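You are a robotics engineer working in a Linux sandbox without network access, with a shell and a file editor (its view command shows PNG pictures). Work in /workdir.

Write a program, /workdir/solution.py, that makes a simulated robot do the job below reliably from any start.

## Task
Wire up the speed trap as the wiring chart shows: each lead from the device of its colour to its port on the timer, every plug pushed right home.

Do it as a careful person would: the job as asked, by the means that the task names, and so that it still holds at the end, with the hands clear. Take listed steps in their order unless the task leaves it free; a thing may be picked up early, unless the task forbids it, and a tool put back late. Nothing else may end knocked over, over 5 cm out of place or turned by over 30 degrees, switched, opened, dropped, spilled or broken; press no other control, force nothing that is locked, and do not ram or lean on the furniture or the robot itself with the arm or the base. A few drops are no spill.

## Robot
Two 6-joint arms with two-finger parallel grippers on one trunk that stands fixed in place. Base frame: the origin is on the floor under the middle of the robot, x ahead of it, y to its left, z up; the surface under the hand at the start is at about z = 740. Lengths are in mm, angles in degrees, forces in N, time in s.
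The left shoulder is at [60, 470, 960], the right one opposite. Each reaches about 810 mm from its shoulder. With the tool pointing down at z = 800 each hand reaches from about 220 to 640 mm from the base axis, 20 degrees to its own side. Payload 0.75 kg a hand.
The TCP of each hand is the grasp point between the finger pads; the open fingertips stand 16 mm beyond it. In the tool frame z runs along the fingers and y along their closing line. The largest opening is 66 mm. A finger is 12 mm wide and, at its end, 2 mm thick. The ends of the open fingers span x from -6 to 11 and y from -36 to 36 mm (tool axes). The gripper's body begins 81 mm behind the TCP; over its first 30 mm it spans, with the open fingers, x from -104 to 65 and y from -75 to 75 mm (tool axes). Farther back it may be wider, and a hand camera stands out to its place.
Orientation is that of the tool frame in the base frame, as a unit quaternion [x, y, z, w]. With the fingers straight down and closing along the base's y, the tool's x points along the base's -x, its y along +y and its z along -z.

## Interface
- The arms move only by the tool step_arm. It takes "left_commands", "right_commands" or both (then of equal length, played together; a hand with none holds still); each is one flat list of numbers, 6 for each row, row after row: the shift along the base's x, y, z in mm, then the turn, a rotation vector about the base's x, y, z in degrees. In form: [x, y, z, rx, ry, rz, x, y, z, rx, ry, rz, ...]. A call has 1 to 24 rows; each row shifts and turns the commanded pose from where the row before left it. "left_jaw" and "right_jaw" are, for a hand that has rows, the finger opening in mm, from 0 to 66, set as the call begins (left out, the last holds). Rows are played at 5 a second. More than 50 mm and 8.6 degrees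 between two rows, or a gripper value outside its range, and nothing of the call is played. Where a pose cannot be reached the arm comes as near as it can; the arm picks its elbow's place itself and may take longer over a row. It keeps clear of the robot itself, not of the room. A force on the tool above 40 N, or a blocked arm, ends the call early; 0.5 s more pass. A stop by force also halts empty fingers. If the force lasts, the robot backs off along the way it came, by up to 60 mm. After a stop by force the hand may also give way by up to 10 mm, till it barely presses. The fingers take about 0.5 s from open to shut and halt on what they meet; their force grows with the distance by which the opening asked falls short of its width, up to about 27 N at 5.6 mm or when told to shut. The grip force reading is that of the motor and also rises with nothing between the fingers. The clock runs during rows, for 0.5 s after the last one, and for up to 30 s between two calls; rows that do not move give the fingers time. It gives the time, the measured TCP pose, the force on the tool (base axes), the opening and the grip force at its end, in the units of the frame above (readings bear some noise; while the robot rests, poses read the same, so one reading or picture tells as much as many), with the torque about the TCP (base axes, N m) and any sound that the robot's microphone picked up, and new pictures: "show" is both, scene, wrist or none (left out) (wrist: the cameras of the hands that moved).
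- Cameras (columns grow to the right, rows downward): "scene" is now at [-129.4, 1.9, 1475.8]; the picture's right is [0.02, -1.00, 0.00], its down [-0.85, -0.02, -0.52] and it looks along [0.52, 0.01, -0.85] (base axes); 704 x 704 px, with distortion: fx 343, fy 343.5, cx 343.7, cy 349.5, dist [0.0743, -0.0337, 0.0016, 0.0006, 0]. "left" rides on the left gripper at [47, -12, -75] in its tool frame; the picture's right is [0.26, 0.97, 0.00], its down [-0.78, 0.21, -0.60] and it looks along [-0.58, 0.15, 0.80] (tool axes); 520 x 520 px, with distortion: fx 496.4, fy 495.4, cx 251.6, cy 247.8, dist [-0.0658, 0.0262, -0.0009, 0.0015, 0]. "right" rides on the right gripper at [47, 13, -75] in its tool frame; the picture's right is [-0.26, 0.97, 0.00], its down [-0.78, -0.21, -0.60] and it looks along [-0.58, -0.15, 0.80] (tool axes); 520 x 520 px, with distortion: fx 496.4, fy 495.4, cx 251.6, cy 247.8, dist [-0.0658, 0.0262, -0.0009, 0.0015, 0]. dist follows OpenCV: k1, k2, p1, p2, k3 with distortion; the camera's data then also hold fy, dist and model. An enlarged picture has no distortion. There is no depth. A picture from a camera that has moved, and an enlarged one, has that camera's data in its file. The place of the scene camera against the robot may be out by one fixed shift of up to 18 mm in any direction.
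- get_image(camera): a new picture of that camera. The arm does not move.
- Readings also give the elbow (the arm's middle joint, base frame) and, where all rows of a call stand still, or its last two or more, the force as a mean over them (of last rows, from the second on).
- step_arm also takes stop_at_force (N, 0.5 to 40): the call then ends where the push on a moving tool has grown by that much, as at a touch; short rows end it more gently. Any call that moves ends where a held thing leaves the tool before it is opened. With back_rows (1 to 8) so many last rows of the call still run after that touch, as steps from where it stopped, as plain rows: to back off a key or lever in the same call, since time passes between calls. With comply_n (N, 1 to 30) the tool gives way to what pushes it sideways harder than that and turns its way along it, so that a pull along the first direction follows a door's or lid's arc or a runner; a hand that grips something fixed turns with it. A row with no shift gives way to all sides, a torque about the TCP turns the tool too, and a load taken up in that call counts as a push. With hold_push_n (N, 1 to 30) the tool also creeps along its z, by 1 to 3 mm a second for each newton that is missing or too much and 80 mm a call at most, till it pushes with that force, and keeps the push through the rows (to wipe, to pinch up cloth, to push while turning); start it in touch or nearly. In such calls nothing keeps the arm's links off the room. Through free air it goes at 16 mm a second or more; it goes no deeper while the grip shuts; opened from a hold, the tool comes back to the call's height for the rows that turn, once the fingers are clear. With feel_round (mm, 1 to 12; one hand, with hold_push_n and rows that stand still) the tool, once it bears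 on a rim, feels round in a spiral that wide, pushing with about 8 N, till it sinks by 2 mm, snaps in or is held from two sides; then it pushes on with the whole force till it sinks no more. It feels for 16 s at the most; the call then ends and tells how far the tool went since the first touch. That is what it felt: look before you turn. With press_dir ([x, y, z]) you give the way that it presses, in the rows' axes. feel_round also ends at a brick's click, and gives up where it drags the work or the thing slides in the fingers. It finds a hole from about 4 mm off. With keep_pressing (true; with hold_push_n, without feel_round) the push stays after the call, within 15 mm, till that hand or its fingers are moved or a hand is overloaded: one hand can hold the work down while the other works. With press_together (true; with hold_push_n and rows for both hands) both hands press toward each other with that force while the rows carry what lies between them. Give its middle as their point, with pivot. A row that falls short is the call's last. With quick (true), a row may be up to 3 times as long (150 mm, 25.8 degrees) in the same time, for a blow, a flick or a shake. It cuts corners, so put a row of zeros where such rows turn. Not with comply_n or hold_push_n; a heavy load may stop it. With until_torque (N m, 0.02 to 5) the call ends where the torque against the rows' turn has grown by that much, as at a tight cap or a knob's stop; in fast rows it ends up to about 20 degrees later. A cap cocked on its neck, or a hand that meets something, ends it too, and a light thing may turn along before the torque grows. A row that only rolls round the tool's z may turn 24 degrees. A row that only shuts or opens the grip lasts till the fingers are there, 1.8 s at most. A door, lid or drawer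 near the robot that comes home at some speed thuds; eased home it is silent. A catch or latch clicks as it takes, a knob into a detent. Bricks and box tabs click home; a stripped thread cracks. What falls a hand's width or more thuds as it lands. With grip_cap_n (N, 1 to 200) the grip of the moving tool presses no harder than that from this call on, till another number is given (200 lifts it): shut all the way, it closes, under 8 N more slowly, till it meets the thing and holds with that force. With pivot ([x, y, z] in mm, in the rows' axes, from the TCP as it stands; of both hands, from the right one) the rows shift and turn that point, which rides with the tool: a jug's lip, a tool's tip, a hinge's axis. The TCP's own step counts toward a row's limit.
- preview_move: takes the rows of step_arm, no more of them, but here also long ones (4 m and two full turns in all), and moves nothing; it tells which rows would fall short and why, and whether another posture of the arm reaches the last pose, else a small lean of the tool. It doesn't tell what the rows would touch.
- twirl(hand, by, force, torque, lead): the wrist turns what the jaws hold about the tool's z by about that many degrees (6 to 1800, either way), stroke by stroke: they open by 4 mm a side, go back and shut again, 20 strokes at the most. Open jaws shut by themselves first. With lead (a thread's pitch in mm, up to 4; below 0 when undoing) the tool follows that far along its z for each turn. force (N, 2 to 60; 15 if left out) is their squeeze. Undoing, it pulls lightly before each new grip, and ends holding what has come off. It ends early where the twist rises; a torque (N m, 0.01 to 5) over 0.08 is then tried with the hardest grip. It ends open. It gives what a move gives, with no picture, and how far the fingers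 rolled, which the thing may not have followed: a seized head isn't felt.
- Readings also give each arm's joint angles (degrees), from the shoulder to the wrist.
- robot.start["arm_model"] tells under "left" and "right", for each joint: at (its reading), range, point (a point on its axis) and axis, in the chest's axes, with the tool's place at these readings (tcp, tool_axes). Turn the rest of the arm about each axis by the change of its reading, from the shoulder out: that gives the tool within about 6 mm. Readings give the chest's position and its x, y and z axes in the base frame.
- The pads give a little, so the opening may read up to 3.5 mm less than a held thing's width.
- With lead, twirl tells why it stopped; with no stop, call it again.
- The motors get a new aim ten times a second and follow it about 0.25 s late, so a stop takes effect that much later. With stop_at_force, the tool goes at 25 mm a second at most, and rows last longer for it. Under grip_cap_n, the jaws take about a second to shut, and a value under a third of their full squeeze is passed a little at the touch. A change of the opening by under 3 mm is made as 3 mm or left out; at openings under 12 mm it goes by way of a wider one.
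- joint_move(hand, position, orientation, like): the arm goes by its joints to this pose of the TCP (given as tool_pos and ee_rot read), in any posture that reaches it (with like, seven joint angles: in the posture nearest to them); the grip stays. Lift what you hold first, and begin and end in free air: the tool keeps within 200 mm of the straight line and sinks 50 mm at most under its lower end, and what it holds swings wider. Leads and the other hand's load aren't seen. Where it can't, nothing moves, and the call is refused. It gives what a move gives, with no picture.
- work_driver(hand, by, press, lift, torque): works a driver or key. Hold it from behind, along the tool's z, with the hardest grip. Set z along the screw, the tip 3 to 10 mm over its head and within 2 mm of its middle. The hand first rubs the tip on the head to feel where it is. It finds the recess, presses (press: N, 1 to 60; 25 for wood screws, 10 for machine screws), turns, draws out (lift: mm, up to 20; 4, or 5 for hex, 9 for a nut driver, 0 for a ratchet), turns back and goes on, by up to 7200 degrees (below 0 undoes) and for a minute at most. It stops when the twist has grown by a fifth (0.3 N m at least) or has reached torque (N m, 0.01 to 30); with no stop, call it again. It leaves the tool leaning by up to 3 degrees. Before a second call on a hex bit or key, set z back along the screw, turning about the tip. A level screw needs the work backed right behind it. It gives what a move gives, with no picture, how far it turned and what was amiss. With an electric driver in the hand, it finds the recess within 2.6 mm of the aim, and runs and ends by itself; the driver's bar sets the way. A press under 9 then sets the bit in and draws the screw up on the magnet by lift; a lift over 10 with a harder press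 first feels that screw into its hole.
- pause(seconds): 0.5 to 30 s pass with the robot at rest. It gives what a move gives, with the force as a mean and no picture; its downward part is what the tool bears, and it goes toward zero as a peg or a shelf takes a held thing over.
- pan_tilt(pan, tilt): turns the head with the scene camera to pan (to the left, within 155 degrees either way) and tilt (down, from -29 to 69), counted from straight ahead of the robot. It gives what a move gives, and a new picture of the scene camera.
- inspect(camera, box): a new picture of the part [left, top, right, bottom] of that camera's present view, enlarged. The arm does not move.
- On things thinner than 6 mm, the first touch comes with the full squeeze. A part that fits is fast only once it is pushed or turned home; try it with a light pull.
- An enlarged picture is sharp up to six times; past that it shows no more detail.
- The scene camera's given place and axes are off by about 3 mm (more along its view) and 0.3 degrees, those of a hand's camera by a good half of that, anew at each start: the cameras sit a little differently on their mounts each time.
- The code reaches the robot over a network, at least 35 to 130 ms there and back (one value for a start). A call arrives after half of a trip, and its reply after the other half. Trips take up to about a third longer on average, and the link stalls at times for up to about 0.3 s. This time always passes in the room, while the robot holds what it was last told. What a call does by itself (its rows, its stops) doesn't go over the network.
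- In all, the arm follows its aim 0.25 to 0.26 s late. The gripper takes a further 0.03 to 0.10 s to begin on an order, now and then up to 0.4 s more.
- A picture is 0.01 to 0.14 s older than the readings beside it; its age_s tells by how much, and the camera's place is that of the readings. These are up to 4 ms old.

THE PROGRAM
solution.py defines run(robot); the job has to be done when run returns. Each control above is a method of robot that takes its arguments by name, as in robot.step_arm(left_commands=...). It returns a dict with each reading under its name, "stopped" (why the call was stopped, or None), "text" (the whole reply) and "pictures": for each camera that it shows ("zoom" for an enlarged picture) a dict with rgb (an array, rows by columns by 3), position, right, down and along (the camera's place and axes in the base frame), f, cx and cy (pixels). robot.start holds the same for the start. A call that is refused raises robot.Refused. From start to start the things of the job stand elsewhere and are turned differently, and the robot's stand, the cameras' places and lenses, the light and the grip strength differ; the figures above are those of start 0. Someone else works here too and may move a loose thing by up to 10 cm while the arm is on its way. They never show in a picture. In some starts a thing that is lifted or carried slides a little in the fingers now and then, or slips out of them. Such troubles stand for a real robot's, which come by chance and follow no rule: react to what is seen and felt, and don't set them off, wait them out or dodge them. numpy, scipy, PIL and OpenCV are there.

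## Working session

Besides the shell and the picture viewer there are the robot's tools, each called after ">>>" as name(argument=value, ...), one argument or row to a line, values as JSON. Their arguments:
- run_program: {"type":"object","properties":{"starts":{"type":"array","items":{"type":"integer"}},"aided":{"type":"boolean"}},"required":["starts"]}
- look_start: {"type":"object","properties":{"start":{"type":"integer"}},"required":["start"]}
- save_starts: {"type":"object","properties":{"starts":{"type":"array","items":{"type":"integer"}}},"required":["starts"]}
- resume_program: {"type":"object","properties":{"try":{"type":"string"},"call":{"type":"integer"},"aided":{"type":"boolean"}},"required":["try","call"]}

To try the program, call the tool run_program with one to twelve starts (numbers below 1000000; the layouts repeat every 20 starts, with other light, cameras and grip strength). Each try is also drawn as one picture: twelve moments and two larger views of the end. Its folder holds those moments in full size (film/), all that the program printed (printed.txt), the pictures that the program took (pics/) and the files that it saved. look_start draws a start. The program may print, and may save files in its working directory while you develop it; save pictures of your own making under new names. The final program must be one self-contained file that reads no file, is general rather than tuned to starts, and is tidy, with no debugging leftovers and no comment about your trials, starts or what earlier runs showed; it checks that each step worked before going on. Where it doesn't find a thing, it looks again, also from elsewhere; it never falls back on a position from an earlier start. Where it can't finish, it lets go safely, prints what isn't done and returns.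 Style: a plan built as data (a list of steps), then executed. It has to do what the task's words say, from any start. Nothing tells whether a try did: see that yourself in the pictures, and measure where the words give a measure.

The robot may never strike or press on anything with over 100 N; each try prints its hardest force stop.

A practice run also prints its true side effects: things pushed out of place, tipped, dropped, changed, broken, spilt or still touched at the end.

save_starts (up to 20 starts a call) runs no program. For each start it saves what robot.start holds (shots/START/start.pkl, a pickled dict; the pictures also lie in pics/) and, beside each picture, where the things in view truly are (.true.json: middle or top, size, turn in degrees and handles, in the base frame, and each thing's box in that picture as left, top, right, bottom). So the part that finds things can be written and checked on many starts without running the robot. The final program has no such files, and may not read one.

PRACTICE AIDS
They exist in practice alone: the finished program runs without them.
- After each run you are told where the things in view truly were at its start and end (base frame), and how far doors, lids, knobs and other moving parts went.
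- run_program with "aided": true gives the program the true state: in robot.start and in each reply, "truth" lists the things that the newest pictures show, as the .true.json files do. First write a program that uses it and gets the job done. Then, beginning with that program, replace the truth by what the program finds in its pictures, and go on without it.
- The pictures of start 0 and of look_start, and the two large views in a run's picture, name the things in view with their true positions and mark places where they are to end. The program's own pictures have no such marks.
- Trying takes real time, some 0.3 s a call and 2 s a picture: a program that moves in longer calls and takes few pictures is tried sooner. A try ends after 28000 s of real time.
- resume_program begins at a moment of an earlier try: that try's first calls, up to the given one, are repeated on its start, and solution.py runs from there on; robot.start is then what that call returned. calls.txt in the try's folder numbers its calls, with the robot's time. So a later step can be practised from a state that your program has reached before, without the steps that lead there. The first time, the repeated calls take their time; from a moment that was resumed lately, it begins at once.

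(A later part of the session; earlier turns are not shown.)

```bash
cd /workdir && cat src/e_plug.py src/f_arm.py
```

```text
# ---------------------------------------------------------------- the plugs

def rounded_part(*profile):
    angles = np.linspace(0, 2 * np.pi, 32, endpoint=False)
    return np.array([(x, radius * math.cos(a), radius * math.sin(a)) for x, radius in profile for a in angles])


def boxy_part(corner, *profile):
    angles = np.radians([a + quarter for quarter in (0, 90, 180, 270) for a in (1, 30, 60, 89)])
    cos, sin = np.cos(angles), np.sin(angles)
    return np.array([(x, np.sign(c) * (width - corner) + corner * c, np.sign(s) * (height - corner) + corner * s)
                     for x, width, height in profile for c, s in zip(cos, sin)])


# A plug is its relief, its body and its pin. Its x runs along the pin from the body's front.
RELIEF = rounded_part((-38, 2.8), (-28, 4.05))
ROUND_BODY = rounded_part((-28, 5.0), (-27.7, 5.7), (-27, 6.0), (0, 6.0))
SHAPES = {
    "jack": (RELIEF, ROUND_BODY, rounded_part((0, 1.68), (12, 1.68), (13.8, 0.95))),
    "barrel": (RELIEF, ROUND_BODY, rounded_part((0, 2.7), (7.6, 2.7), (9.5, 1.45))),
    "flat": (RELIEF, boxy_part(1.4, (-28, 7.9, 4.7), (-26.6, 9, 5.8), (-1.4, 9, 5.8), (0, 7.9, 4.7)),
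             boxy_part(0.05, (0, 6, 2.3), (6.9, 6, 2.3), (9.05, 5.3, 0.8))),
}
PIN = {kind: parts[2][:, 0].max() for kind, parts in SHAPES.items()}
THICKNESS = {kind: 2 * parts[1][:, 1].max() for kind, parts in SHAPES.items()}
AXIS_HEIGHT = 6.0


class Hull:
    """The outline of a convex part in a view."""

    def __init__(self, view, points):
        pixels = view.pixels(points)
        order = cv2.convexHull(pixels.astype(np.float32), returnPoints=False)[:, 0]
        self.points, self.pixels = points[order], pixels[order]
        sides = np.roll(self.pixels, -1, 0) - self.pixels
        self.lengths = np.linalg.norm(sides, axis=1)
        self.normals = sides[:, ::-1] * [1, -1] / np.maximum(self.lengths, 1e-9)[:, None]

    def clearance(self, pixels):
        return (pixels @ self.normals.T - (self.pixels * self.normals).sum(1)).max(1)

    def samples(self, spacing):
        ends = np.cumsum(self.lengths)
        along = np.arange(spacing / 2, ends[-1], spacing)
        side = np.searchsorted(ends, along)
        share = ((ends[side] - along) / self.lengths[side])[:, None]
        return share * self.points[side] + (1 - share) * np.roll(self.points, -1, 0)[side], self.normals[side]


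class Edges:
    """The edges that a view shows near the outline of a plug, measured across that outline in mm."""

    def __init__(self, view, colour, pose, reach, covers, wall=None):
        scale = view.pixels_per_mm(pose.p)
        hulls = [Hull(view, pose.place(part)) for part in SHAPES[KIND[colour]]]
        hiding = [Hull(view, cover) for cover in covers]
        found = []
        for part, hull in enumerate(hulls):
            points, normals = hull.samples((1.0, 1.0, 0.5)[part] * scale)
            pixels = view.pixels(points)
            free = view.shows(pixels, reach * scale)
            if wall is not None:
                free &= wall.local(points)[:, 0] < (-0.5 if part == 2 else 3.0)
            for other in hulls[:part] + hulls[part + 1:] + hiding:
                free &= other.clearance(pixels) > (1.0 if other in hiding else 0.4) * scale
            found.append((points[free], normals[free], np.full(free.sum(), part)))
        self.points, self.normals, self.parts = (np.concatenate(column) for column in zip(*found))
        pixels = view.pixels(self.points)
        local = pose.local(self.points)
        moved = [view.pixels((pose @ Pose(step[:3], turn(step[3:]))).place(local)) for step in 0.1 * np.eye(6)]
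        self.gains = np.stack([((other - pixels) * self.normals).sum(1) for other in moved], 1) / (0.1 * scale)
        self.blur = max(0.16, 0.45 / scale)
        self.step = self.blur / 2
        self.offsets = self.step * np.arange(-math.ceil(reach / self.step) - 5, math.ceil(reach / self.step) + 6)
        self.strength = np.zeros((len(pixels), len(self.offsets)))
        if len(pixels):
            self.measure(view, colour, pixels, scale)

    def measure(self, view, colour, pixels, scale):
        across = pixels[:, None] + self.normals[:, None] * self.offsets[:, None] * scale
        along = (self.normals[:, ::-1] * [1, -1])[:, None] * 0.25 * scale
        rgb = ndimage.gaussian_filter1d(sum(sampled(view.rgb, across + k * along) for k in (-1, 0, 1)) / 3, 1.2, axis=1)
        rise = np.linalg.norm(np.gradient(rgb, axis=1), axis=-1) / (rgb.mean(-1) + 40)
        crest = rise == ndimage.maximum_filter1d(rise, 3, axis=1)
        self.strength = crest * rise ** 2 / (rise ** 2 + 0.02 ** 2)
        before, after = np.roll(rise, 1, 1), np.roll(rise, -1, 1)
        self.places = self.offsets + crest * self.step * 0.5 * (after - before) / (2 * rise - before - after + 1e-9)
        own = colour_mask(rgb, colour)
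        inside, outside = np.roll(own, 4, 1), np.roll(own, -4, 1)
        likely = np.where(inside, np.where(outside & (colour != "white"), 0.5, 1.0), 0.25)
        self.strength *= np.where((self.parts < 2)[:, None], likely, 1.0)

    def scores(self, changes, spread):
        table = ndimage.gaussian_filter1d(self.strength, spread / self.step, axis=1, mode="constant")
        table = np.minimum(table * 2.5 * spread / self.step, 1.0)
        index = np.rint((changes @ self.gains.T - self.offsets[0]) / self.step).astype(int)
        return table[np.arange(len(table)), np.clip(index, 0, len(self.offsets) - 1)].sum(1)

    def matches(self, change, spread):
        """For each point of the outline, the offset of the edge that goes with it, and its support."""
        if not len(self.points):
            return np.zeros(0), np.zeros(0)
        weights = self.strength * np.exp(-0.5 * ((self.places - (self.gains @ change)[:, None]) / spread) ** 2)
        return (weights * self.places).sum(1) / (weights.sum(1) + 1e-9), weights.max(1)


@dataclass
class Plug:
    """A plug as seen: its pose, and for each view how well it shows relief, body and pin."""
    colour: str
    pose: Pose
    support: np.ndarray

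    @property
    def clearness(self):
        return float(self.support.mean(0) @ [0.2, 0.5, 0.3])

    @property
    def body_clearness(self):
        return float(self.support.mean(0) @ [0.3, 0.7, 0.0])


DRAWS = np.random.default_rng(0).normal(size=(2000, 6))
SWEEPS = np.kron(np.linspace(-3, 3, 31)[:, None], np.eye(6))


def likeliest_change(sets, doubt, done):
    change = np.zeros(6)
    for trials in (DRAWS, 0.4 * DRAWS[:500], SWEEPS, 0.2 * DRAWS[:500], SWEEPS):
        changes = change + doubt * np.r_[trials, np.zeros((1, 6))]
        merit = sum(edges.scores(changes, 0.6) for edges in sets) - 0.5 * (((changes + done) / doubt) ** 2).sum(1)
        change = changes[np.argmax(merit)]
    return change


def fit_plug(views, colour, guess, doubt, covers=(), wall=None):
    """The plug near a guessed pose, which is in doubt by so much along and about its own axes."""
    doubt = np.asarray(doubt, float)
    pose, done = guess, np.zeros(6)
    widest = min(2.2 * (doubt[:3].max() + 0.25 * doubt[4:].max()) + 1, 9)
    for reach in (widest, 4.0, 2.0, 1.0):
        sets = [Edges(view, colour, pose, reach, covers, wall) for view in views]
        change = likeliest_change(sets, doubt, done) if reach > 2 else np.zeros(6)
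        for width in (3, 2, 2, 1.4, 1.4, 1, 1)[0 if reach > 1 else 3:]:
            normal, pull = np.diag(doubt ** -2), -done / doubt ** 2
            for edges in sets:
                offsets, support = edges.matches(change, width * edges.blur)
                weighted = edges.gains.T * (support / (support + 0.3) / (3 * edges.blur) ** 2)
                normal, pull = normal + weighted @ edges.gains, pull + weighted @ offsets
            change = np.linalg.solve(normal, pull)
        pose, done = pose @ Pose(change[:3], turn(change[3:])), done + change
    matched = [(edges.matches(change, 1.5 * edges.blur)[1], edges.parts) for edges in sets]
    support = [[found[parts == k].sum() / max((parts == k).sum(), 6) for k in range(3)] for found, parts in matched]
    return Plug(colour, pose, np.array(support))


def find_plug(views, colour, guesses, doubt, covers=(), wall=None):
    """The clearest of the fits from several guesses."""
    fits = (fit_plug(views, colour, guess, doubt, covers, wall) for guess in guesses)
    return max(fits, key=lambda plug: plug.clearness)


# ---------------------------------------------------------------- the arms

class Kinematics:
    """The joint chain of one arm, from the robot's own model of it."""

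    def __init__(self, model, chest):
        self.joints = [i for i, axis in enumerate(model["axis"]) if np.any(axis)]
        self.home = np.array(model["at"])[self.joints]
        self.limits = np.array(model["range"])[self.joints]
        self.points = chest.place(np.array(model["point"])[self.joints])
        self.axes = unit(np.array(model["axis"])[self.joints]) @ chest.R.T
        self.tool = chest @ Pose(np.array(model["tcp"]), squared_up(np.array(model["tool_axes"]).T))
        shoulder, elbow, wrist = self.points[[1, 2, 4]]
        self.wrist, self.length = self.tool.local(wrist), np.linalg.norm([elbow - shoulder, wrist - elbow], axis=1).sum()

    def forward(self, angles):
        """The tool's pose, and how it shifts and turns per degree of each joint."""
        frame = Pose(np.zeros(3), np.eye(3))
        axes, points = [], []
        for axis, point, twist in zip(self.axes, self.points, turn(self.axes * (angles - self.home)[:, None])):
            axes.append(frame.R @ axis)
            points.append(frame.place(point))
            frame = frame @ Pose(point - twist @ point, twist)
        tool = frame @ self.tool
        return tool, np.vstack([np.radians(np.cross(axes, tool.p - np.array(points))).T, np.transpose(axes)])

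    def inverse(self, pose, angles):
        """The joint angles for a pose, and whether they reach it."""
        angles = np.array(angles, float)
        if np.linalg.norm(pose.place(self.wrist) - self.points[1]) > self.length:
            return angles, False
        for _ in range(25):
            tool, jacobian = self.forward(angles)
            error = tool.change_to(pose)
            if np.abs(error).max() < 0.002:
                return angles, bool(np.all((angles > self.limits[:, 0]) & (angles < self.limits[:, 1])))
            step = np.linalg.solve(jacobian.T @ jacobian + 1e-4 * np.eye(6), jacobian.T @ error)
            angles += step * min(1.0, 20 / np.abs(step).max())
        return angles, False


def tool_axes(yaw, tilt, roll=0.0):
    """Fingers down and leaning forward by tilt, rolled about the forward line, turned by yaw."""
    return turn([0, 0, yaw]) @ turn([roll, 0, 0]) @ turn([0, -tilt, 0]) @ np.diag([-1.0, 1.0, -1.0])


FINGER = np.array([(9.2, 0, 15.4), (9.2, 1.6, 15.4), (-0.9, 0, 15.4), (-0.9, 1.6, 15.4),
                   (-18.5, 4.3, -40), (-8, 30, -40), (18.7, 31, -40), (18.7, 0, -40)])
FINGERTIP = np.array([4.1, 0.0, 15.4])
WIDE = 66.0


def finger_hulls(tool, width):
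    """The corners of the two wedge-shaped fingers."""
    return [tool.place((FINGER + [0, width / 2, 0]) * [1, side, 1]) for side in (-1, 1)]


def finger_shift(view, tool, width):
    """By how much the dark fingers appear shifted in their own camera's view, and how clearly."""
    points, normals = (np.concatenate(part) for part in
                       zip(*(Hull(view, corners).samples(4) for corners in finger_hulls(tool, width))))
    near = (tool.local(points)[:, 2] > -12) & view.shows(view.pixels(points), 12)
    points, normals = points[near], normals[near]
    grey = np.log(blurred(view.rgb.max(-1), 1.0) + 15)
    shift, cube = np.zeros(3), np.mgrid[-4:5, -4:5, -4:5].reshape(3, -1).T
    for step, span in ((1.4, 4), (0.45, 2), (0.15, 1.5)):
        pixels = view.pixels(points + (shift + step * cube)[:, None])
        scores = np.clip(sampled(grey, pixels + span * normals) - sampled(grey, pixels - span * normals), -0.3, 0.8).mean(1)
        shift = shift + step * cube[np.argmax(scores)]
    return shift, scores.max()


class Calibration:
    """What an arm's readings are off by: joint angles, the arm's place, and its camera's seat."""

    PRIOR = np.array([1.2, 0.8, 0.8, 2.8, 2.0, 2.5] + [12.0] * 3 + [0.5] * 3 + [0.2] * 3)
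    UNEXPLAINED = np.array([0.5] * 3 + [0.15] * 3)

    def __init__(self, chain, mount):
        self.chain, self.mount = chain, mount
        self.mean, self.covariance = np.zeros(len(self.PRIOR)), np.diag(self.PRIOR ** 2)

    def tool(self, angles):
        return self.chain.forward(angles + self.mean[:6])[0].shifted(self.mean[6:9])

    def angles(self, tool, near):
        angles, reached = self.chain.inverse(tool.shifted(-self.mean[6:9]), near + self.mean[:6])
        return angles - self.mean[:6], reached

    @property
    def seat(self):
        return self.mount @ Pose(self.mean[9:12], turn(self.mean[12:]))

    def learn(self, view, angles, panel):
        tool, jacobian = self.chain.forward(angles + self.mean[:6])
        camera = tool @ self.seat
        jacobian[:3] += np.radians(np.cross(jacobian[3:].T, camera.p - tool.p)).T
        effects = np.hstack([jacobian, np.eye(6, 3), np.kron(np.eye(2), camera.R)])
        before = effects @ self.covariance @ effects.T + np.diag(self.UNEXPLAINED ** 2)
        change, after, count = locate_camera(view, panel, before)
        if count >= 2:
            gain = np.linalg.solve(before, effects @ self.covariance).T
            self.mean = self.mean + gain @ change
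            self.covariance = self.covariance - gain @ (before - after) @ gain.T
        return count


# A sliding joint trails its aim by about so many degrees, and gives so much to the arm's weight.
JOINT_DRAG = np.array([0.12, 0.73, 0.3, 0.1, 0.15, 0.1])
JOINT_GIVE = np.array([0.0, 0.3, 0.4, 0.0, 0.0, 0.0])
JOINT_STIFFNESS = np.array([76.0, 265.0, 260.0, 30.0, 115.0, 11.0])  # N m per radian
STILL = np.zeros(6)


class Arm:
    """One arm: its readings, its commanded pose and its true pose."""

    def __init__(self, robot, side):
        self.robot, self.side = robot, side
        self.sign = 1 if side == "left" else -1
        start = robot.start
        chest = Pose(np.array(start["chest position"]), squared_up(np.array(start["chest axes"]).T))
        self.chain = Kinematics(start["arm_model"][side], chest)
        self.take(start)
        self.aim, self.jaw = self.read, self.width
        self.bias = -JOINT_GIVE * self.chain.forward(self.angles)[1][2]
        self.lens = View(start["pictures"][side])
        shift, clearness = finger_shift(self.lens, self.read, self.width)
        self.fit = Calibration(self.chain, self.read.inverse() @ self.lens.pose.shifted(-shift * (clearness > 0.3)))
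        self.resting = Pose(np.array([300, self.sign * 470, 930.0]), tool_axes(0, 15))
        self.resting_angles = self.fit.angles(self.resting, self.angles)[0]

    def take(self, reply):
        self.read = Pose(np.array(reply[f"{self.side}_tool_pos"], float),
                         Rotation.from_quat(reply[f"{self.side}_ee_rot"]).as_matrix())
        rounded = np.array(reply[f"{self.side}_joint angles"])[self.chain.joints]
        tool, jacobian = self.chain.forward(rounded)
        self.angles = rounded + np.linalg.solve(jacobian.T @ jacobian + np.eye(6), jacobian.T @ tool.change_to(self.read))
        self.force = np.array(reply[f"{self.side}_ft_force"], float)
        self.width = reply[f"{self.side}_gripper_width"]

    @property
    def pose(self):
        return self.fit.tool(self.angles)

    @property
    def holds(self):
        return self.jaw == 0 and self.width > 1.5

    def view(self, picture):
        view = View(picture)
        view.pose = self.pose @ self.fit.seat
        return view

    def look(self):
        return self.view(self.robot.get_image(camera=self.side)["pictures"][self.side])

    def look_from(self, place, panel):
        """Goes there with open fingers and learns from the view. Returns it, and its number of landmarks."""
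        self.go(place, jaw=WIDE, rest=2)
        view = self.look()
        return view, self.fit.learn(view, self.angles, panel)

    def facing(self, point, axes, distance):
        """The pose of the tool with these axes whose camera sees a point, so far off, between the fingers."""
        eye = self.fit.mount.p
        return Pose(point - axes @ (eye + distance * unit([0, 0, 22] - eye)), axes)

    def zoom(self, point, half_width):
        camera = self.pose @ self.fit.seat
        half = max(half_width * self.lens.focal[0] / camera.local(point)[2], self.lens.size[0] / 12)
        middle = np.clip(self.lens.pixels(point, camera), half, self.lens.size - half)
        box = [int(value) for value in np.r_[middle - half, middle + half]]
        reply = self.robot.inspect(camera=self.side, box=box)
        return self.view(reply["pictures"]["zoom"])

    def sag(self, angles):
        return self.bias + JOINT_GIVE * self.chain.forward(angles)[1][2]

    def rows_to(self, angles, speed):
        """Rows that bring the aim to these angles. Shifts count in tenths of a mm, as the robot takes them."""
        start = self.aim
        change = start.change_to(self.chain.forward(angles + self.sag(angles))[0])
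        count = max(1, math.ceil(np.linalg.norm(change[:3]) / speed), math.ceil(np.linalg.norm(change[3:]) / 7))
        rows = []
        for share in np.arange(1, count + 1) / count:
            row = self.aim.change_to(start.nudged(share * change))
            rows.append(np.r_[row[:3].round(1), row[3:].round(2)])
            self.aim = self.aim.nudged(rows[-1])
        return rows

    def play(self, rows, jaw=None, **options):
        if jaw is not None:
            self.jaw = options[f"{self.side}_jaw"] = float(jaw)
        for first in range(0, len(rows), 24):
            flat = [float(value) for row in rows[first:first + 24] for value in row]
            reply = self.robot.step_arm(**{f"{self.side}_commands": flat}, **options)
            self.take(reply)
            if "commanded pose is now the measured" in reply["text"]:
                self.aim = self.read
                break
        return reply

    def learn_sag(self, before, led, trust):
        """Each joint that has slid shows how far from its aim it rests."""
        moved, lag = self.angles - before, led - self.angles
        slack = JOINT_DRAG + 0.1
        self.bias += trust * np.where(np.abs(moved) > 0.08, lag - np.sign(moved) * JOINT_DRAG,
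                                      lag - np.clip(lag, -slack, slack))

    def angles_for(self, pose, near=None):
        for start in (self.angles if near is None else near, self.resting_angles):
            angles, reached = self.fit.angles(pose, start)
            if reached:
                return angles
        raise Setback(f"the {self.side} hand cannot reach there")

    def ease(self, *poses):
        """By how much the joints keep clear of their limits, a stretched elbow and a straight wrist."""
        angles, margins = self.resting_angles, []
        for pose in poses:
            angles, reached = self.fit.angles(pose, angles)
            if not reached:
                return -90.0
            margins += [angles[2] - 40, angles[4] - 15, np.abs(self.chain.limits - angles[:, None]).min() - 4]
        return min(margins)

    def park(self):
        if np.linalg.norm(self.pose.p - self.resting.p) > 30:
            self.go(self.resting, jaw=WIDE, rest=0, trust=0.0)

    def go(self, *poses, speed=40.0, jaw=None, rest=1, trust=0.8, **options):
        """Moves through true poses, each joint's aim leading it by its drag, and rests there."""
        goals = [self.angles]
        for pose in poses:
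            goals.append(self.angles_for(pose, goals[-1]))
        rows = []
        for before, goal in zip(goals, goals[1:]):
            led = goal + JOINT_DRAG * np.clip((goal - before) / 0.1, -1, 1)
            rows += self.rows_to(led, speed)
        reply = self.play(rows + [STILL] * rest, jaw, **options)
        if not reply["stopped"]:
            self.learn_sag(before, led, trust)
        return reply

    def shift(self, vector, speed, **options):
        count = math.ceil(np.linalg.norm(vector) / speed)
        row = np.r_[np.round(vector / count, 1), 0, 0, 0]
        self.aim = self.aim.shifted(count * row[:3])
        self.play([row] * count + [STILL], **options)

    def relax(self, jaw=None):
        self.play(self.rows_to(self.angles, 40.0) + [STILL], jaw)

    def press(self, pose, force, trim=STILL):
        """Aims so far beyond a pose that the soft joints bear this force there, and no other."""
        goal = self.angles_for(pose)
        levers = np.degrees(self.chain.forward(goal)[1]) / 1000
        onward = np.linalg.solve(levers, np.r_[force, 0, 0, 0])
        led = goal + trim + np.degrees(levers[:3].T @ force / JOINT_STIFFNESS)
        led += JOINT_DRAG * np.clip(10 * onward / np.abs(onward).max(), -1, 1)
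        return self.play(self.rows_to(led, 3.0) + [STILL])
```

```bash
cd /workdir && cat src/g_table.py src/h_hand.py
```

```text
# ---------------------------------------------------------------- what lies on the table

BODY_MIDDLE, TAIL = 14.0, 38.0
CLEAR_MERIT, FAINT_MERIT = 0.42, 0.2
LYING_DOUBT = (2.5, 1.5, 0.7, 1, 1, 4)
CORD_CEILING = (60, 100, 150), (38, 26, 10)  # so far from the devices, a plugged cord hangs at most so high


def middle_of(pose):
    return pose.place([-BODY_MIDDLE, 0, 0])


def slid(pose, distance):
    return pose.shifted(distance * pose.R[:, 0])


def apart(one, other):
    return np.linalg.norm(middle_of(one) - middle_of(other))


def lying_flat(pose, panel):
    return level_pose(np.r_[pose.p[:2], panel.table + AXIS_HEIGHT], heading(pose.R[:, 0]))


def kernel_axes(reach, yaw):
    """For each pixel of a square kernel, how far it lies along a heading and how far beside it."""
    down, right = np.mgrid[-reach:reach + 1, -reach:reach + 1]
    cos, sin = math.cos(math.radians(yaw)), math.sin(math.radians(yaw))
    return -down * cos - right * sin, np.abs(down * sin - right * cos)


def plug_kernels(kind, yaw):
    """Weights round a lying plug's middle: for the colour of its body and cord, and for its dark pin."""
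    u, v = kernel_axes(32, yaw)
    half, pin = THICKNESS[kind] / 2, HOLE[kind][0]

    def box(u0, u1, v0, v1):
        inside = ((u >= u0) & (u <= u1) & (v >= v0) & (v <= v1)).astype(np.float32)
        return inside / inside.sum()

    body = box(-13, 13, 0, half - 1) - 0.6 * box(-13, 13, half + 2.5, half + 5.5)
    body += 0.3 * box(-28, -17, 0, 2) - 0.3 * box(19, 27, 0, half) - 0.2 * box(-27, -20, 6, 9)
    return body, box(17, 23, 0, pin - 1) - box(19, 28, pin + 2, pin + 5)


def opened(image, size, operation=cv2.MORPH_OPEN):
    return cv2.morphologyEx(image, operation, cv2.getStructuringElement(cv2.MORPH_ELLIPSE, (size, size)))


def table_layers(rgb, shown):
    """Masks of each lead's colour and of dark things. White is what stands out brighter than the table."""
    layers = {colour: colour_mask(rgb, colour) & shown for colour in HUES}
    bare = shown & colour_mask(rgb, "white")
    grey = blurred(rgb.mean(-1), 0.7) + 1
    nearest = ndimage.distance_transform_edt(~bare, return_distances=False, return_indices=True)
    filled = grey[tuple(nearest)]
    ground = blurred(opened(opened(filled, 17), 61, cv2.MORPH_CLOSE), 4)
    bright = np.clip((filled / ground - 1.02) / 0.06, 0, 1)
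    ridge = np.clip((grey / opened(grey, 7) - 1.1) / 0.06, 0, 1) * (grey > 0.9 * ground)
    layers["white"] = bare * np.maximum(bright, ridge)
    layers["dark"] = shown & (grey < 0.66 * ground)
    return layers


class TableMap:
    """The table from above at one pixel a mm, as some views show it."""

    def __init__(self, views, panel, near, far, covers=()):
        """near and far are opposite corners of the part that is mapped, in the panel's frame."""
        self.views, self.panel, self.covers = views, panel, covers
        self.corner = np.array([min(far[0], -4), far[1], AXIS_HEIGHT])
        height, width = (max(int(value), 1) for value in self.corner[:2] - near)
        self.points = grid(panel.frame.place(self.corner), -panel.left, -panel.inward, width, height)
        self.layers = {name: np.zeros((height, width), np.float32) for name in (*KIND, "dark")}
        best = np.zeros((height, width))
        for view in views:
            pixels = view.pixels(self.points)
            inset = np.minimum(pixels, view.size - 1 - pixels).min(-1)
            for corners in covers:
                inset *= Hull(view, corners).clearance(pixels.reshape(-1, 2)).reshape(inset.shape) > 6
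            for name, layer in table_layers(sampled(view.rgb, pixels), inset > 1).items():
                self.layers[name][inset > best] = layer[inset > best]
            best = np.maximum(best, inset)
        self.shown = best > 1

    def index(self, points):
        return (self.corner[:2] - self.panel.frame.local(points)[..., :2])[..., ::-1]

    def under(self, layer, pose, along, across):
        """A layer's values in a box of a pose's own x and y, at one pixel a mm."""
        x, y = np.meshgrid(np.arange(along[0], along[1] + 0.5), np.arange(across[0], across[1] + 0.5), indexing="ij")
        return sampled(np.asarray(layer, np.float32), self.index(pose.place(np.stack([x, y, 0 * x], -1))))

    def stroke(self, points, width):
        """A layer that holds one line through these points."""
        layer = np.zeros(self.shown.shape, np.float32)
        return cv2.polylines(layer, [np.rint(self.index(points)).astype(np.int32)], False, 1.0, round(width))

    def candidates(self, colour):
        yaws, scores = np.arange(0, 360, 10), []
        for yaw in yaws:
            body, pin = plug_kernels(KIND[colour], yaw)
            scores.append(cv2.filter2D(self.layers[colour], -1, body, borderType=cv2.BORDER_CONSTANT))
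            if colour == "white":
                scores[-1] *= 0.7
                scores[-1] += 0.6 * cv2.filter2D(self.layers["dark"], -1, pin, borderType=cv2.BORDER_CONSTANT)
        scores = np.array(scores)
        for score, column, row in peaks(blurred(scores.max(0), 0.6), 0.5, 13)[:5]:
            yield score, self.points[row, column], self.panel.yaw + yaws[np.argmax(scores[:, row, column])]

    def plugs(self, colour, least=CLEAR_MERIT):
        """The plugs of this colour that lie on the table, the clearest first."""
        fits, found = [], []
        for score, spot, yaw in self.candidates(colour):
            guesses = [slid(level_pose(spot, yaw + swing), BODY_MIDDLE - 2.5) for swing in (-5, 5, 175, 185)]
            plug = find_plug([most_central(self.views, spot)], colour, guesses, LYING_DOUBT, self.covers)
            fits.append((score * plug.clearness, plug))
        for merit, plug in sorted(fits, key=lambda fit: -fit[0]):
            if merit > least and all(apart(plug.pose, other.pose) > 10 for other in found):
                found.append(Plug(colour, lying_flat(plug.pose, self.panel), plug.support))
        return found

    def cord(self, plug):
        """Poses along the first stretch of the cord behind a plug."""
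        layer, poses = blurred(self.layers[plug.colour], 1.5), [slid(plug.pose, -TAIL)]

        def fit(pose):
            return self.under(layer, pose, (-5, 5), (0, 0)).mean()

        while len(poses) < 7:
            ways = [slid(poses[-1] @ level_pose([0, 0, 0], swing), -9) for swing in (0, 7, -7, 14, -14, 21, -21)]
            best = max(ways, key=fit)
            if fit(best) < 0.45:
                break
            poses.append(best)
        return poses

    def obstacles(self, plug, raised):
        """Where other things than this plug may be. Cords of the raised colours hang from ports, so
        each of their pixels may stand for a place nearer to the camera."""
        masks = {colour: (self.layers[colour] > 0.75).astype(np.float32) for colour in KIND}
        spine = [slid(plug.pose, -2).p] + [pose.p for pose in self.cord(plug)]
        masks[plug.colour] *= 1 - self.stroke(np.array(spine), THICKNESS[KIND[plug.colour]] + 7)
        found = np.max(list(masks.values()), 0)
        if raised:
            hanging, eye = np.max([masks[colour] for colour in raised], 0), self.views[0].pose.p
            ceiling = np.interp(-self.panel.frame.local(self.points)[..., 0], *CORD_CEILING) - AXIS_HEIGHT
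            drop = eye[2] - self.points[0, 0, 2]
            for lift in range(4, 33, 4):
                behind = eye + (self.points + lift * UP - eye) * drop / (drop - lift)
                found = np.maximum(found, sampled(hanging, self.index(behind)) * (lift <= ceiling))
        return blurred(found, 1.0)


@dataclass
class Grip:
    """Where the fingertips close, in the plug's frame; how thick it is there; their gaps to its two sides."""
    place: Pose
    thickness: float
    gaps: tuple
    cost: float
    firm: bool

    @property
    def opening(self):
        return self.thickness + sum(self.gaps)

    def hold(self, tilt):
        return usual_hold(tilt, 0.0) @ self.place.inverse()


# Places along the body, counted back from its front, and gaps beside it, each with its drawback.
FIRM_GRIPS = {18: 0.0, 15.5: 1.0, 20.5: 1.0, 13: 3.0, 23: 3.0}
FRONT_GRIPS = {10: 4.0, 7: 5.0, 4: 7.0}
GAPS = {6.5: 0.0, 5: 0.7, 3.8: 2.0, 2.8: 4.0}
RELIEF_THICKNESS, CORD_THICKNESS = 7.0, 5.0


def grips(table, plug, obstacles):
    """The ways to take a plug or its cord, those first for which the least is in the fingers' way."""
    body = THICKNESS[KIND[plug.colour]]
    places = [(slid(plug.pose, -back), body, cost, back in FIRM_GRIPS) for back, cost in {**FIRM_GRIPS, **FRONT_GRIPS}.items()]
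    places.append((slid(plug.pose, -34), RELIEF_THICKNESS, 6.0, False))
    places += [(pose @ level_pose([0, 0, 0], swing), CORD_THICKNESS + abs(swing) / 5, 10 + 2 * index + abs(swing) / 8, False)
               for index, pose in enumerate(table.cord(plug)[1:]) for swing in (0, -30, 30)]
    places += [(pose @ level_pose([0, 0, 0], 180), thickness, cost + 4, False) for pose, thickness, cost, _ in places]
    found, y = [], np.arange(-25, 26)
    for pose, thickness, cost, firm in places:
        half, clutter = thickness / 2, table.under(obstacles, pose, (-7, 5), (-25, 25)).sum(0)
        sides = [min((price + clutter[(side * y > half) & (side * y < half + gap + 2.5)].sum(), gap)
                     for gap, price in GAPS.items()) for side in (1, -1)]
        cost += sides[0][0] + sides[1][0] + 0.5 * clutter[np.abs(y) <= half].sum()
        found.append(Grip(plug.pose.inverse() @ pose, thickness, (sides[0][1], sides[1][1]), float(cost), firm))
    return sorted(found, key=lambda grip: grip.cost)


def burden(table, plug, layer):
    """How much of a layer lies on the front of a plug, where it would be lifted along to the port."""
    half = THICKNESS[KIND[plug.colour]] / 2
    body = table.under(layer, plug.pose, (-22, 0), (-half, half)).sum()
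    return 0.5 * float(body + table.under(layer, plug.pose, (1, PIN[KIND[plug.colour]] + 2), (-4, 4)).sum())


def plug_gap(views, port, covers=()):
    """How far the plug in a port stands out from its home, or None if no plug is seen there."""
    guesses = [slid(port.frame, -gap) for gap in (0, 3, 6)]
    plug = find_plug(views, port.colour, guesses, (1.5, 0.5, 0.5, 1, 2, 2), covers, port.frame)
    return -port.frame.local(plug.pose.p)[0] if plug.body_clearness > 0.35 else None


# ---------------------------------------------------------------- one plug into one port

HAND_BODY = np.array([(x, y, -81.0) for x in np.linspace(-104, 65, 9) for y in (-75, 0, 75)]
                     + [(x, y, -72.0) for x in (30, 65) for y in (-30, 30)])
CARRY_HEIGHT = 65.0
BODY_GRIP, SHOULDER_GRIP = 18.0, 35.0


def usual_hold(tilt, back=BODY_GRIP):
    """A lying plug in the tool's frame, when the fingertips stand on the table so far behind its front."""
    axes = tool_axes(0, tilt)
    height = -(FINGER @ axes[2]).min() - AXIS_HEIGHT
    return Pose(np.array([-back - axes[0] @ FINGERTIP, 0, height]), axes).inverse()


def tool_at_port(port, hold, roll, depth):
    """The tool's pose with the held plug in line and its tip so deep in the port."""
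    return port.frame @ Pose(np.array([depth - PIN[port.kind], 0, 0]), turn([roll, 0, 0])) @ hold.inverse()


def backed_off(tool, distance, behind=0.0):
    return tool @ Pose(np.array([behind, 0, -distance]), np.eye(3))


def finger_outline(height, width):
    """The least and greatest x, and the greatest y, of the fingers at a height above their tips."""
    return -0.9 - 0.32 * height, 9.2 + 0.17 * height, width / 2 + 1.6 + 0.52 * height


def hand_is_clear(panel, tool, width=24.0):
    """Whether the gripper stays in front of the devices or above them."""
    heights = np.linspace(0, 90, 10)
    least, greatest, beside = finger_outline(heights, width)
    fingers = [np.c_[x, side * beside, FINGERTIP[2] - heights] for x in (np.maximum(least, -19), greatest) for side in (-1, 1)]
    x, y, z = panel.frame.local(tool.place(np.vstack([HAND_BODY, *fingers]))).T
    roof = np.where(x > 62, 133, np.where(y < panel.span[0] + 62, 113, 87))
    return bool(np.all((x < -1) | (z > roof)) and z[:len(HAND_BODY)].min() > 25)


def fingers_miss(ports, tool, width):
    """Whether the fingers come down to this pose without meeting or enclosing the plugs in these ports."""
    spots = [slid(port.frame, -back).p - lift * UP for port in ports for back in range(0, 36, 5) for lift in (0, 12, 24)]
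    x, y, z = tool.local(np.reshape(spots, (-1, 3))).T
    least, greatest, beside = finger_outline(FINGERTIP[2] - z, width)
    return not np.any((x > least - 7) & (x < greatest + 7) & (np.abs(y) < beside + 7))


def check_hold(arm, kind):
    if abs(arm.width - (THICKNESS[kind] - 1.2)) > 2.0:
        raise Setback(f"the {arm.side} hand does not hold the plug")


class Insertion:
    """Guides a held plug into a port, by the holding hand's camera and by that of the watching hand."""

    def __init__(self, panel, port, arm, watcher, hold, roll):
        self.panel, self.port, self.arm, self.watcher, self.hold, self.roll = panel, port, arm, watcher, hold, roll
        self.pin, self.trim = PIN[port.kind], np.zeros(6)
        self.anchors = {arm: np.zeros(3), watcher: np.zeros(3)}

    @property
    def plug(self):
        return self.arm.pose @ self.hold

    @property
    def tip(self):
        """The pin's tip in the port's frame."""
        return self.port.frame.local(self.plug.place([self.pin, 0, 0]))

    def tool_at(self, depth):
        return tool_at_port(self.port, self.hold, self.roll, depth)

    def anchored(self, arm, view, reach):
        """Shifts the view so that it shows the port's hole exactly where that is taken to be."""
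        view.pose = view.pose.shifted(self.anchors[arm])
        if reach:
            spot, quality = locate_port(view, self.port.frame, self.port.kind, reach)
            if quality > 0.3:
                sight = unit(spot - view.pose.p)
                shift = self.port.frame.p - spot
                shift -= sight * (shift @ sight)
                self.anchors[arm] += shift
                view.pose = view.pose.shifted(shift)
        return view

    def measure(self, reach=0.0):
        """The held plug as both cameras show it; they look further round if it is not where it was."""
        views = [self.anchored(self.arm, self.arm.look(), reach),
                 self.anchored(self.watcher, self.watcher.zoom(self.plug.place([-4, 0, 0]), 42), reach)]
        tool = self.arm.pose.shifted(self.anchors[self.arm])
        covers = finger_hulls(tool, self.arm.width + 1.2)
        scene = views, self.port.colour
        plug = fit_plug(*scene, self.plug, (2, 1, 1, 1.5, 2.5, 2), covers, self.port.frame)
        if plug.body_clearness < 0.55:
            pivot = Pose(np.array([-BODY_GRIP, 0, 0]), np.eye(3))
            guesses = [self.plug @ pivot @ Pose(np.array([slide, 0, drop]), turn([0, pitch, 0])) @ pivot.inverse()
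                       for slide in (-6, 0, 6) for drop in (-2, 2) for pitch in (-16, 0, 16)]
            plug = find_plug(*scene, guesses + [plug.pose], (2.5, 1.2, 1.5, 1.5, 5, 2), covers, self.port.frame)
        return plug

    def approach(self, *depths):
        for depth in depths:
            self.arm.go(self.tool_at(depth), speed=1.0 if depth > -12 else 3.0, trust=0.45 if depth < 0 else 0.0)
            check_hold(self.arm, self.port.kind)

    def push(self, force):
        """Pushes along the port. Tells whether the arm could keep that force up."""
        arm = self.arm
        reply = arm.press(self.tool_at(self.tip[0] + 0.5), force * self.panel.inward, self.trim)
        self.trim = self.trim + 0.5 * (arm.angles_for(self.tool_at(self.tip[0])) - arm.angles)
        return not reply["stopped"]

    def line_up(self):
        """Brings the tip close before the port, until two looks agree on how the plug sits."""
        for depth, reach in ((-18, 7), (-11, 3), (-11, 3), (-11, 3)):
            self.approach(depth - 3, depth)
            before, seen = self.plug, self.measure(reach)
            if seen.body_clearness < 0.3:
                raise Setback("the plug is not seen in the fingers")
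            self.hold = self.arm.pose.inverse() @ seen.pose
            if self.arm.ease(self.tool_at(self.pin)) < -12 or not hand_is_clear(self.panel, self.tool_at(self.pin - 3)):
                raise Setback("the plug sits askew in the fingers")
            if depth > -15 and np.linalg.norm(before.p - seen.pose.p) < 1.5:
                return

    def enter(self):
        """Feeds the pin into the hole. Tells whether it went in."""
        for _ in range(3):
            self.approach(-7, -4, -1.5)
            if np.linalg.norm(self.tip[1:]) < 0.8:
                break
        self.approach(3)
        self.trim = np.zeros(6)
        for force in (3, 6, 8, 11):
            self.push(force)
        return self.tip[0] > 3.0

    def insert(self):
        for _ in range(4):
            self.line_up()
            if self.enter():
                return
            self.arm.relax()
        raise Setback("the pin does not go into the port")

    def drive_home(self):
        """Pushes ever harder, until the plug is seen to be home or the arm or the grip gives out."""
        for force in (14, 17, 19, 21, 24, 27):
            if not self.push(force):
                return
            if force > 17 and self.tip[0] > self.pin - 0.6:
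                seen = self.measure()
                self.hold = slid(self.hold, self.plug.local(seen.pose.p)[0] * (seen.body_clearness > 0.3))
                if self.tip[0] > self.pin - 0.3 or not hand_is_clear(self.panel, self.tool_at(self.pin + 1)):
                    return

    def let_go(self):
        self.arm.relax()
        self.arm.relax(jaw=THICKNESS[self.port.kind] + 13)
        self.arm.shift(-50 * self.arm.pose.R[:, 2], 15)

    def look_closely(self, tilt):
        """The gap of a plug that is in the port, as the empty hand's own camera shows it."""
        arm, self.hold = self.arm, usual_hold(tilt)
        view, _ = arm.look_from(backed_off(self.tool_at(self.pin), 55, 25), self.panel)
        return plug_gap([view], self.port, finger_hulls(arm.pose, WIDE))

    def take_in_port(self, tilt, back, gap):
        self.hold, self.trim = usual_hold(tilt, back), np.zeros(6)
        tool = self.tool_at(self.pin - gap)
        self.arm.go(backed_off(tool, 45), backed_off(tool, 22), speed=15, jaw=THICKNESS[self.port.kind] + 11)
        self.arm.go(backed_off(tool, 10), speed=5)
        self.arm.go(tool, speed=3)
        self.arm.play([STILL] * 4, jaw=0)

    def push_again(self, tilt, gap):
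        """Takes a plug that stands out of its port behind its body, and pushes on its shoulder."""
        self.take_in_port(tilt, SHOULDER_GRIP, gap)
        if all(self.push(force) for force in (6, 12, 16)):
            self.arm.play([STILL] * 10, hold_push_n=28, press_dir=self.panel.inward.tolist())
        self.let_go()

    def pull_out(self, tilt, gap):
        self.take_in_port(tilt, BODY_GRIP, gap)
        check_hold(self.arm, self.port.kind)
        self.arm.go(self.tool_at(-25), speed=2, trust=0.0)
        if self.tip[0] > -3:
            raise Setback(f"the plug does not come out of {self.port.name}")
```

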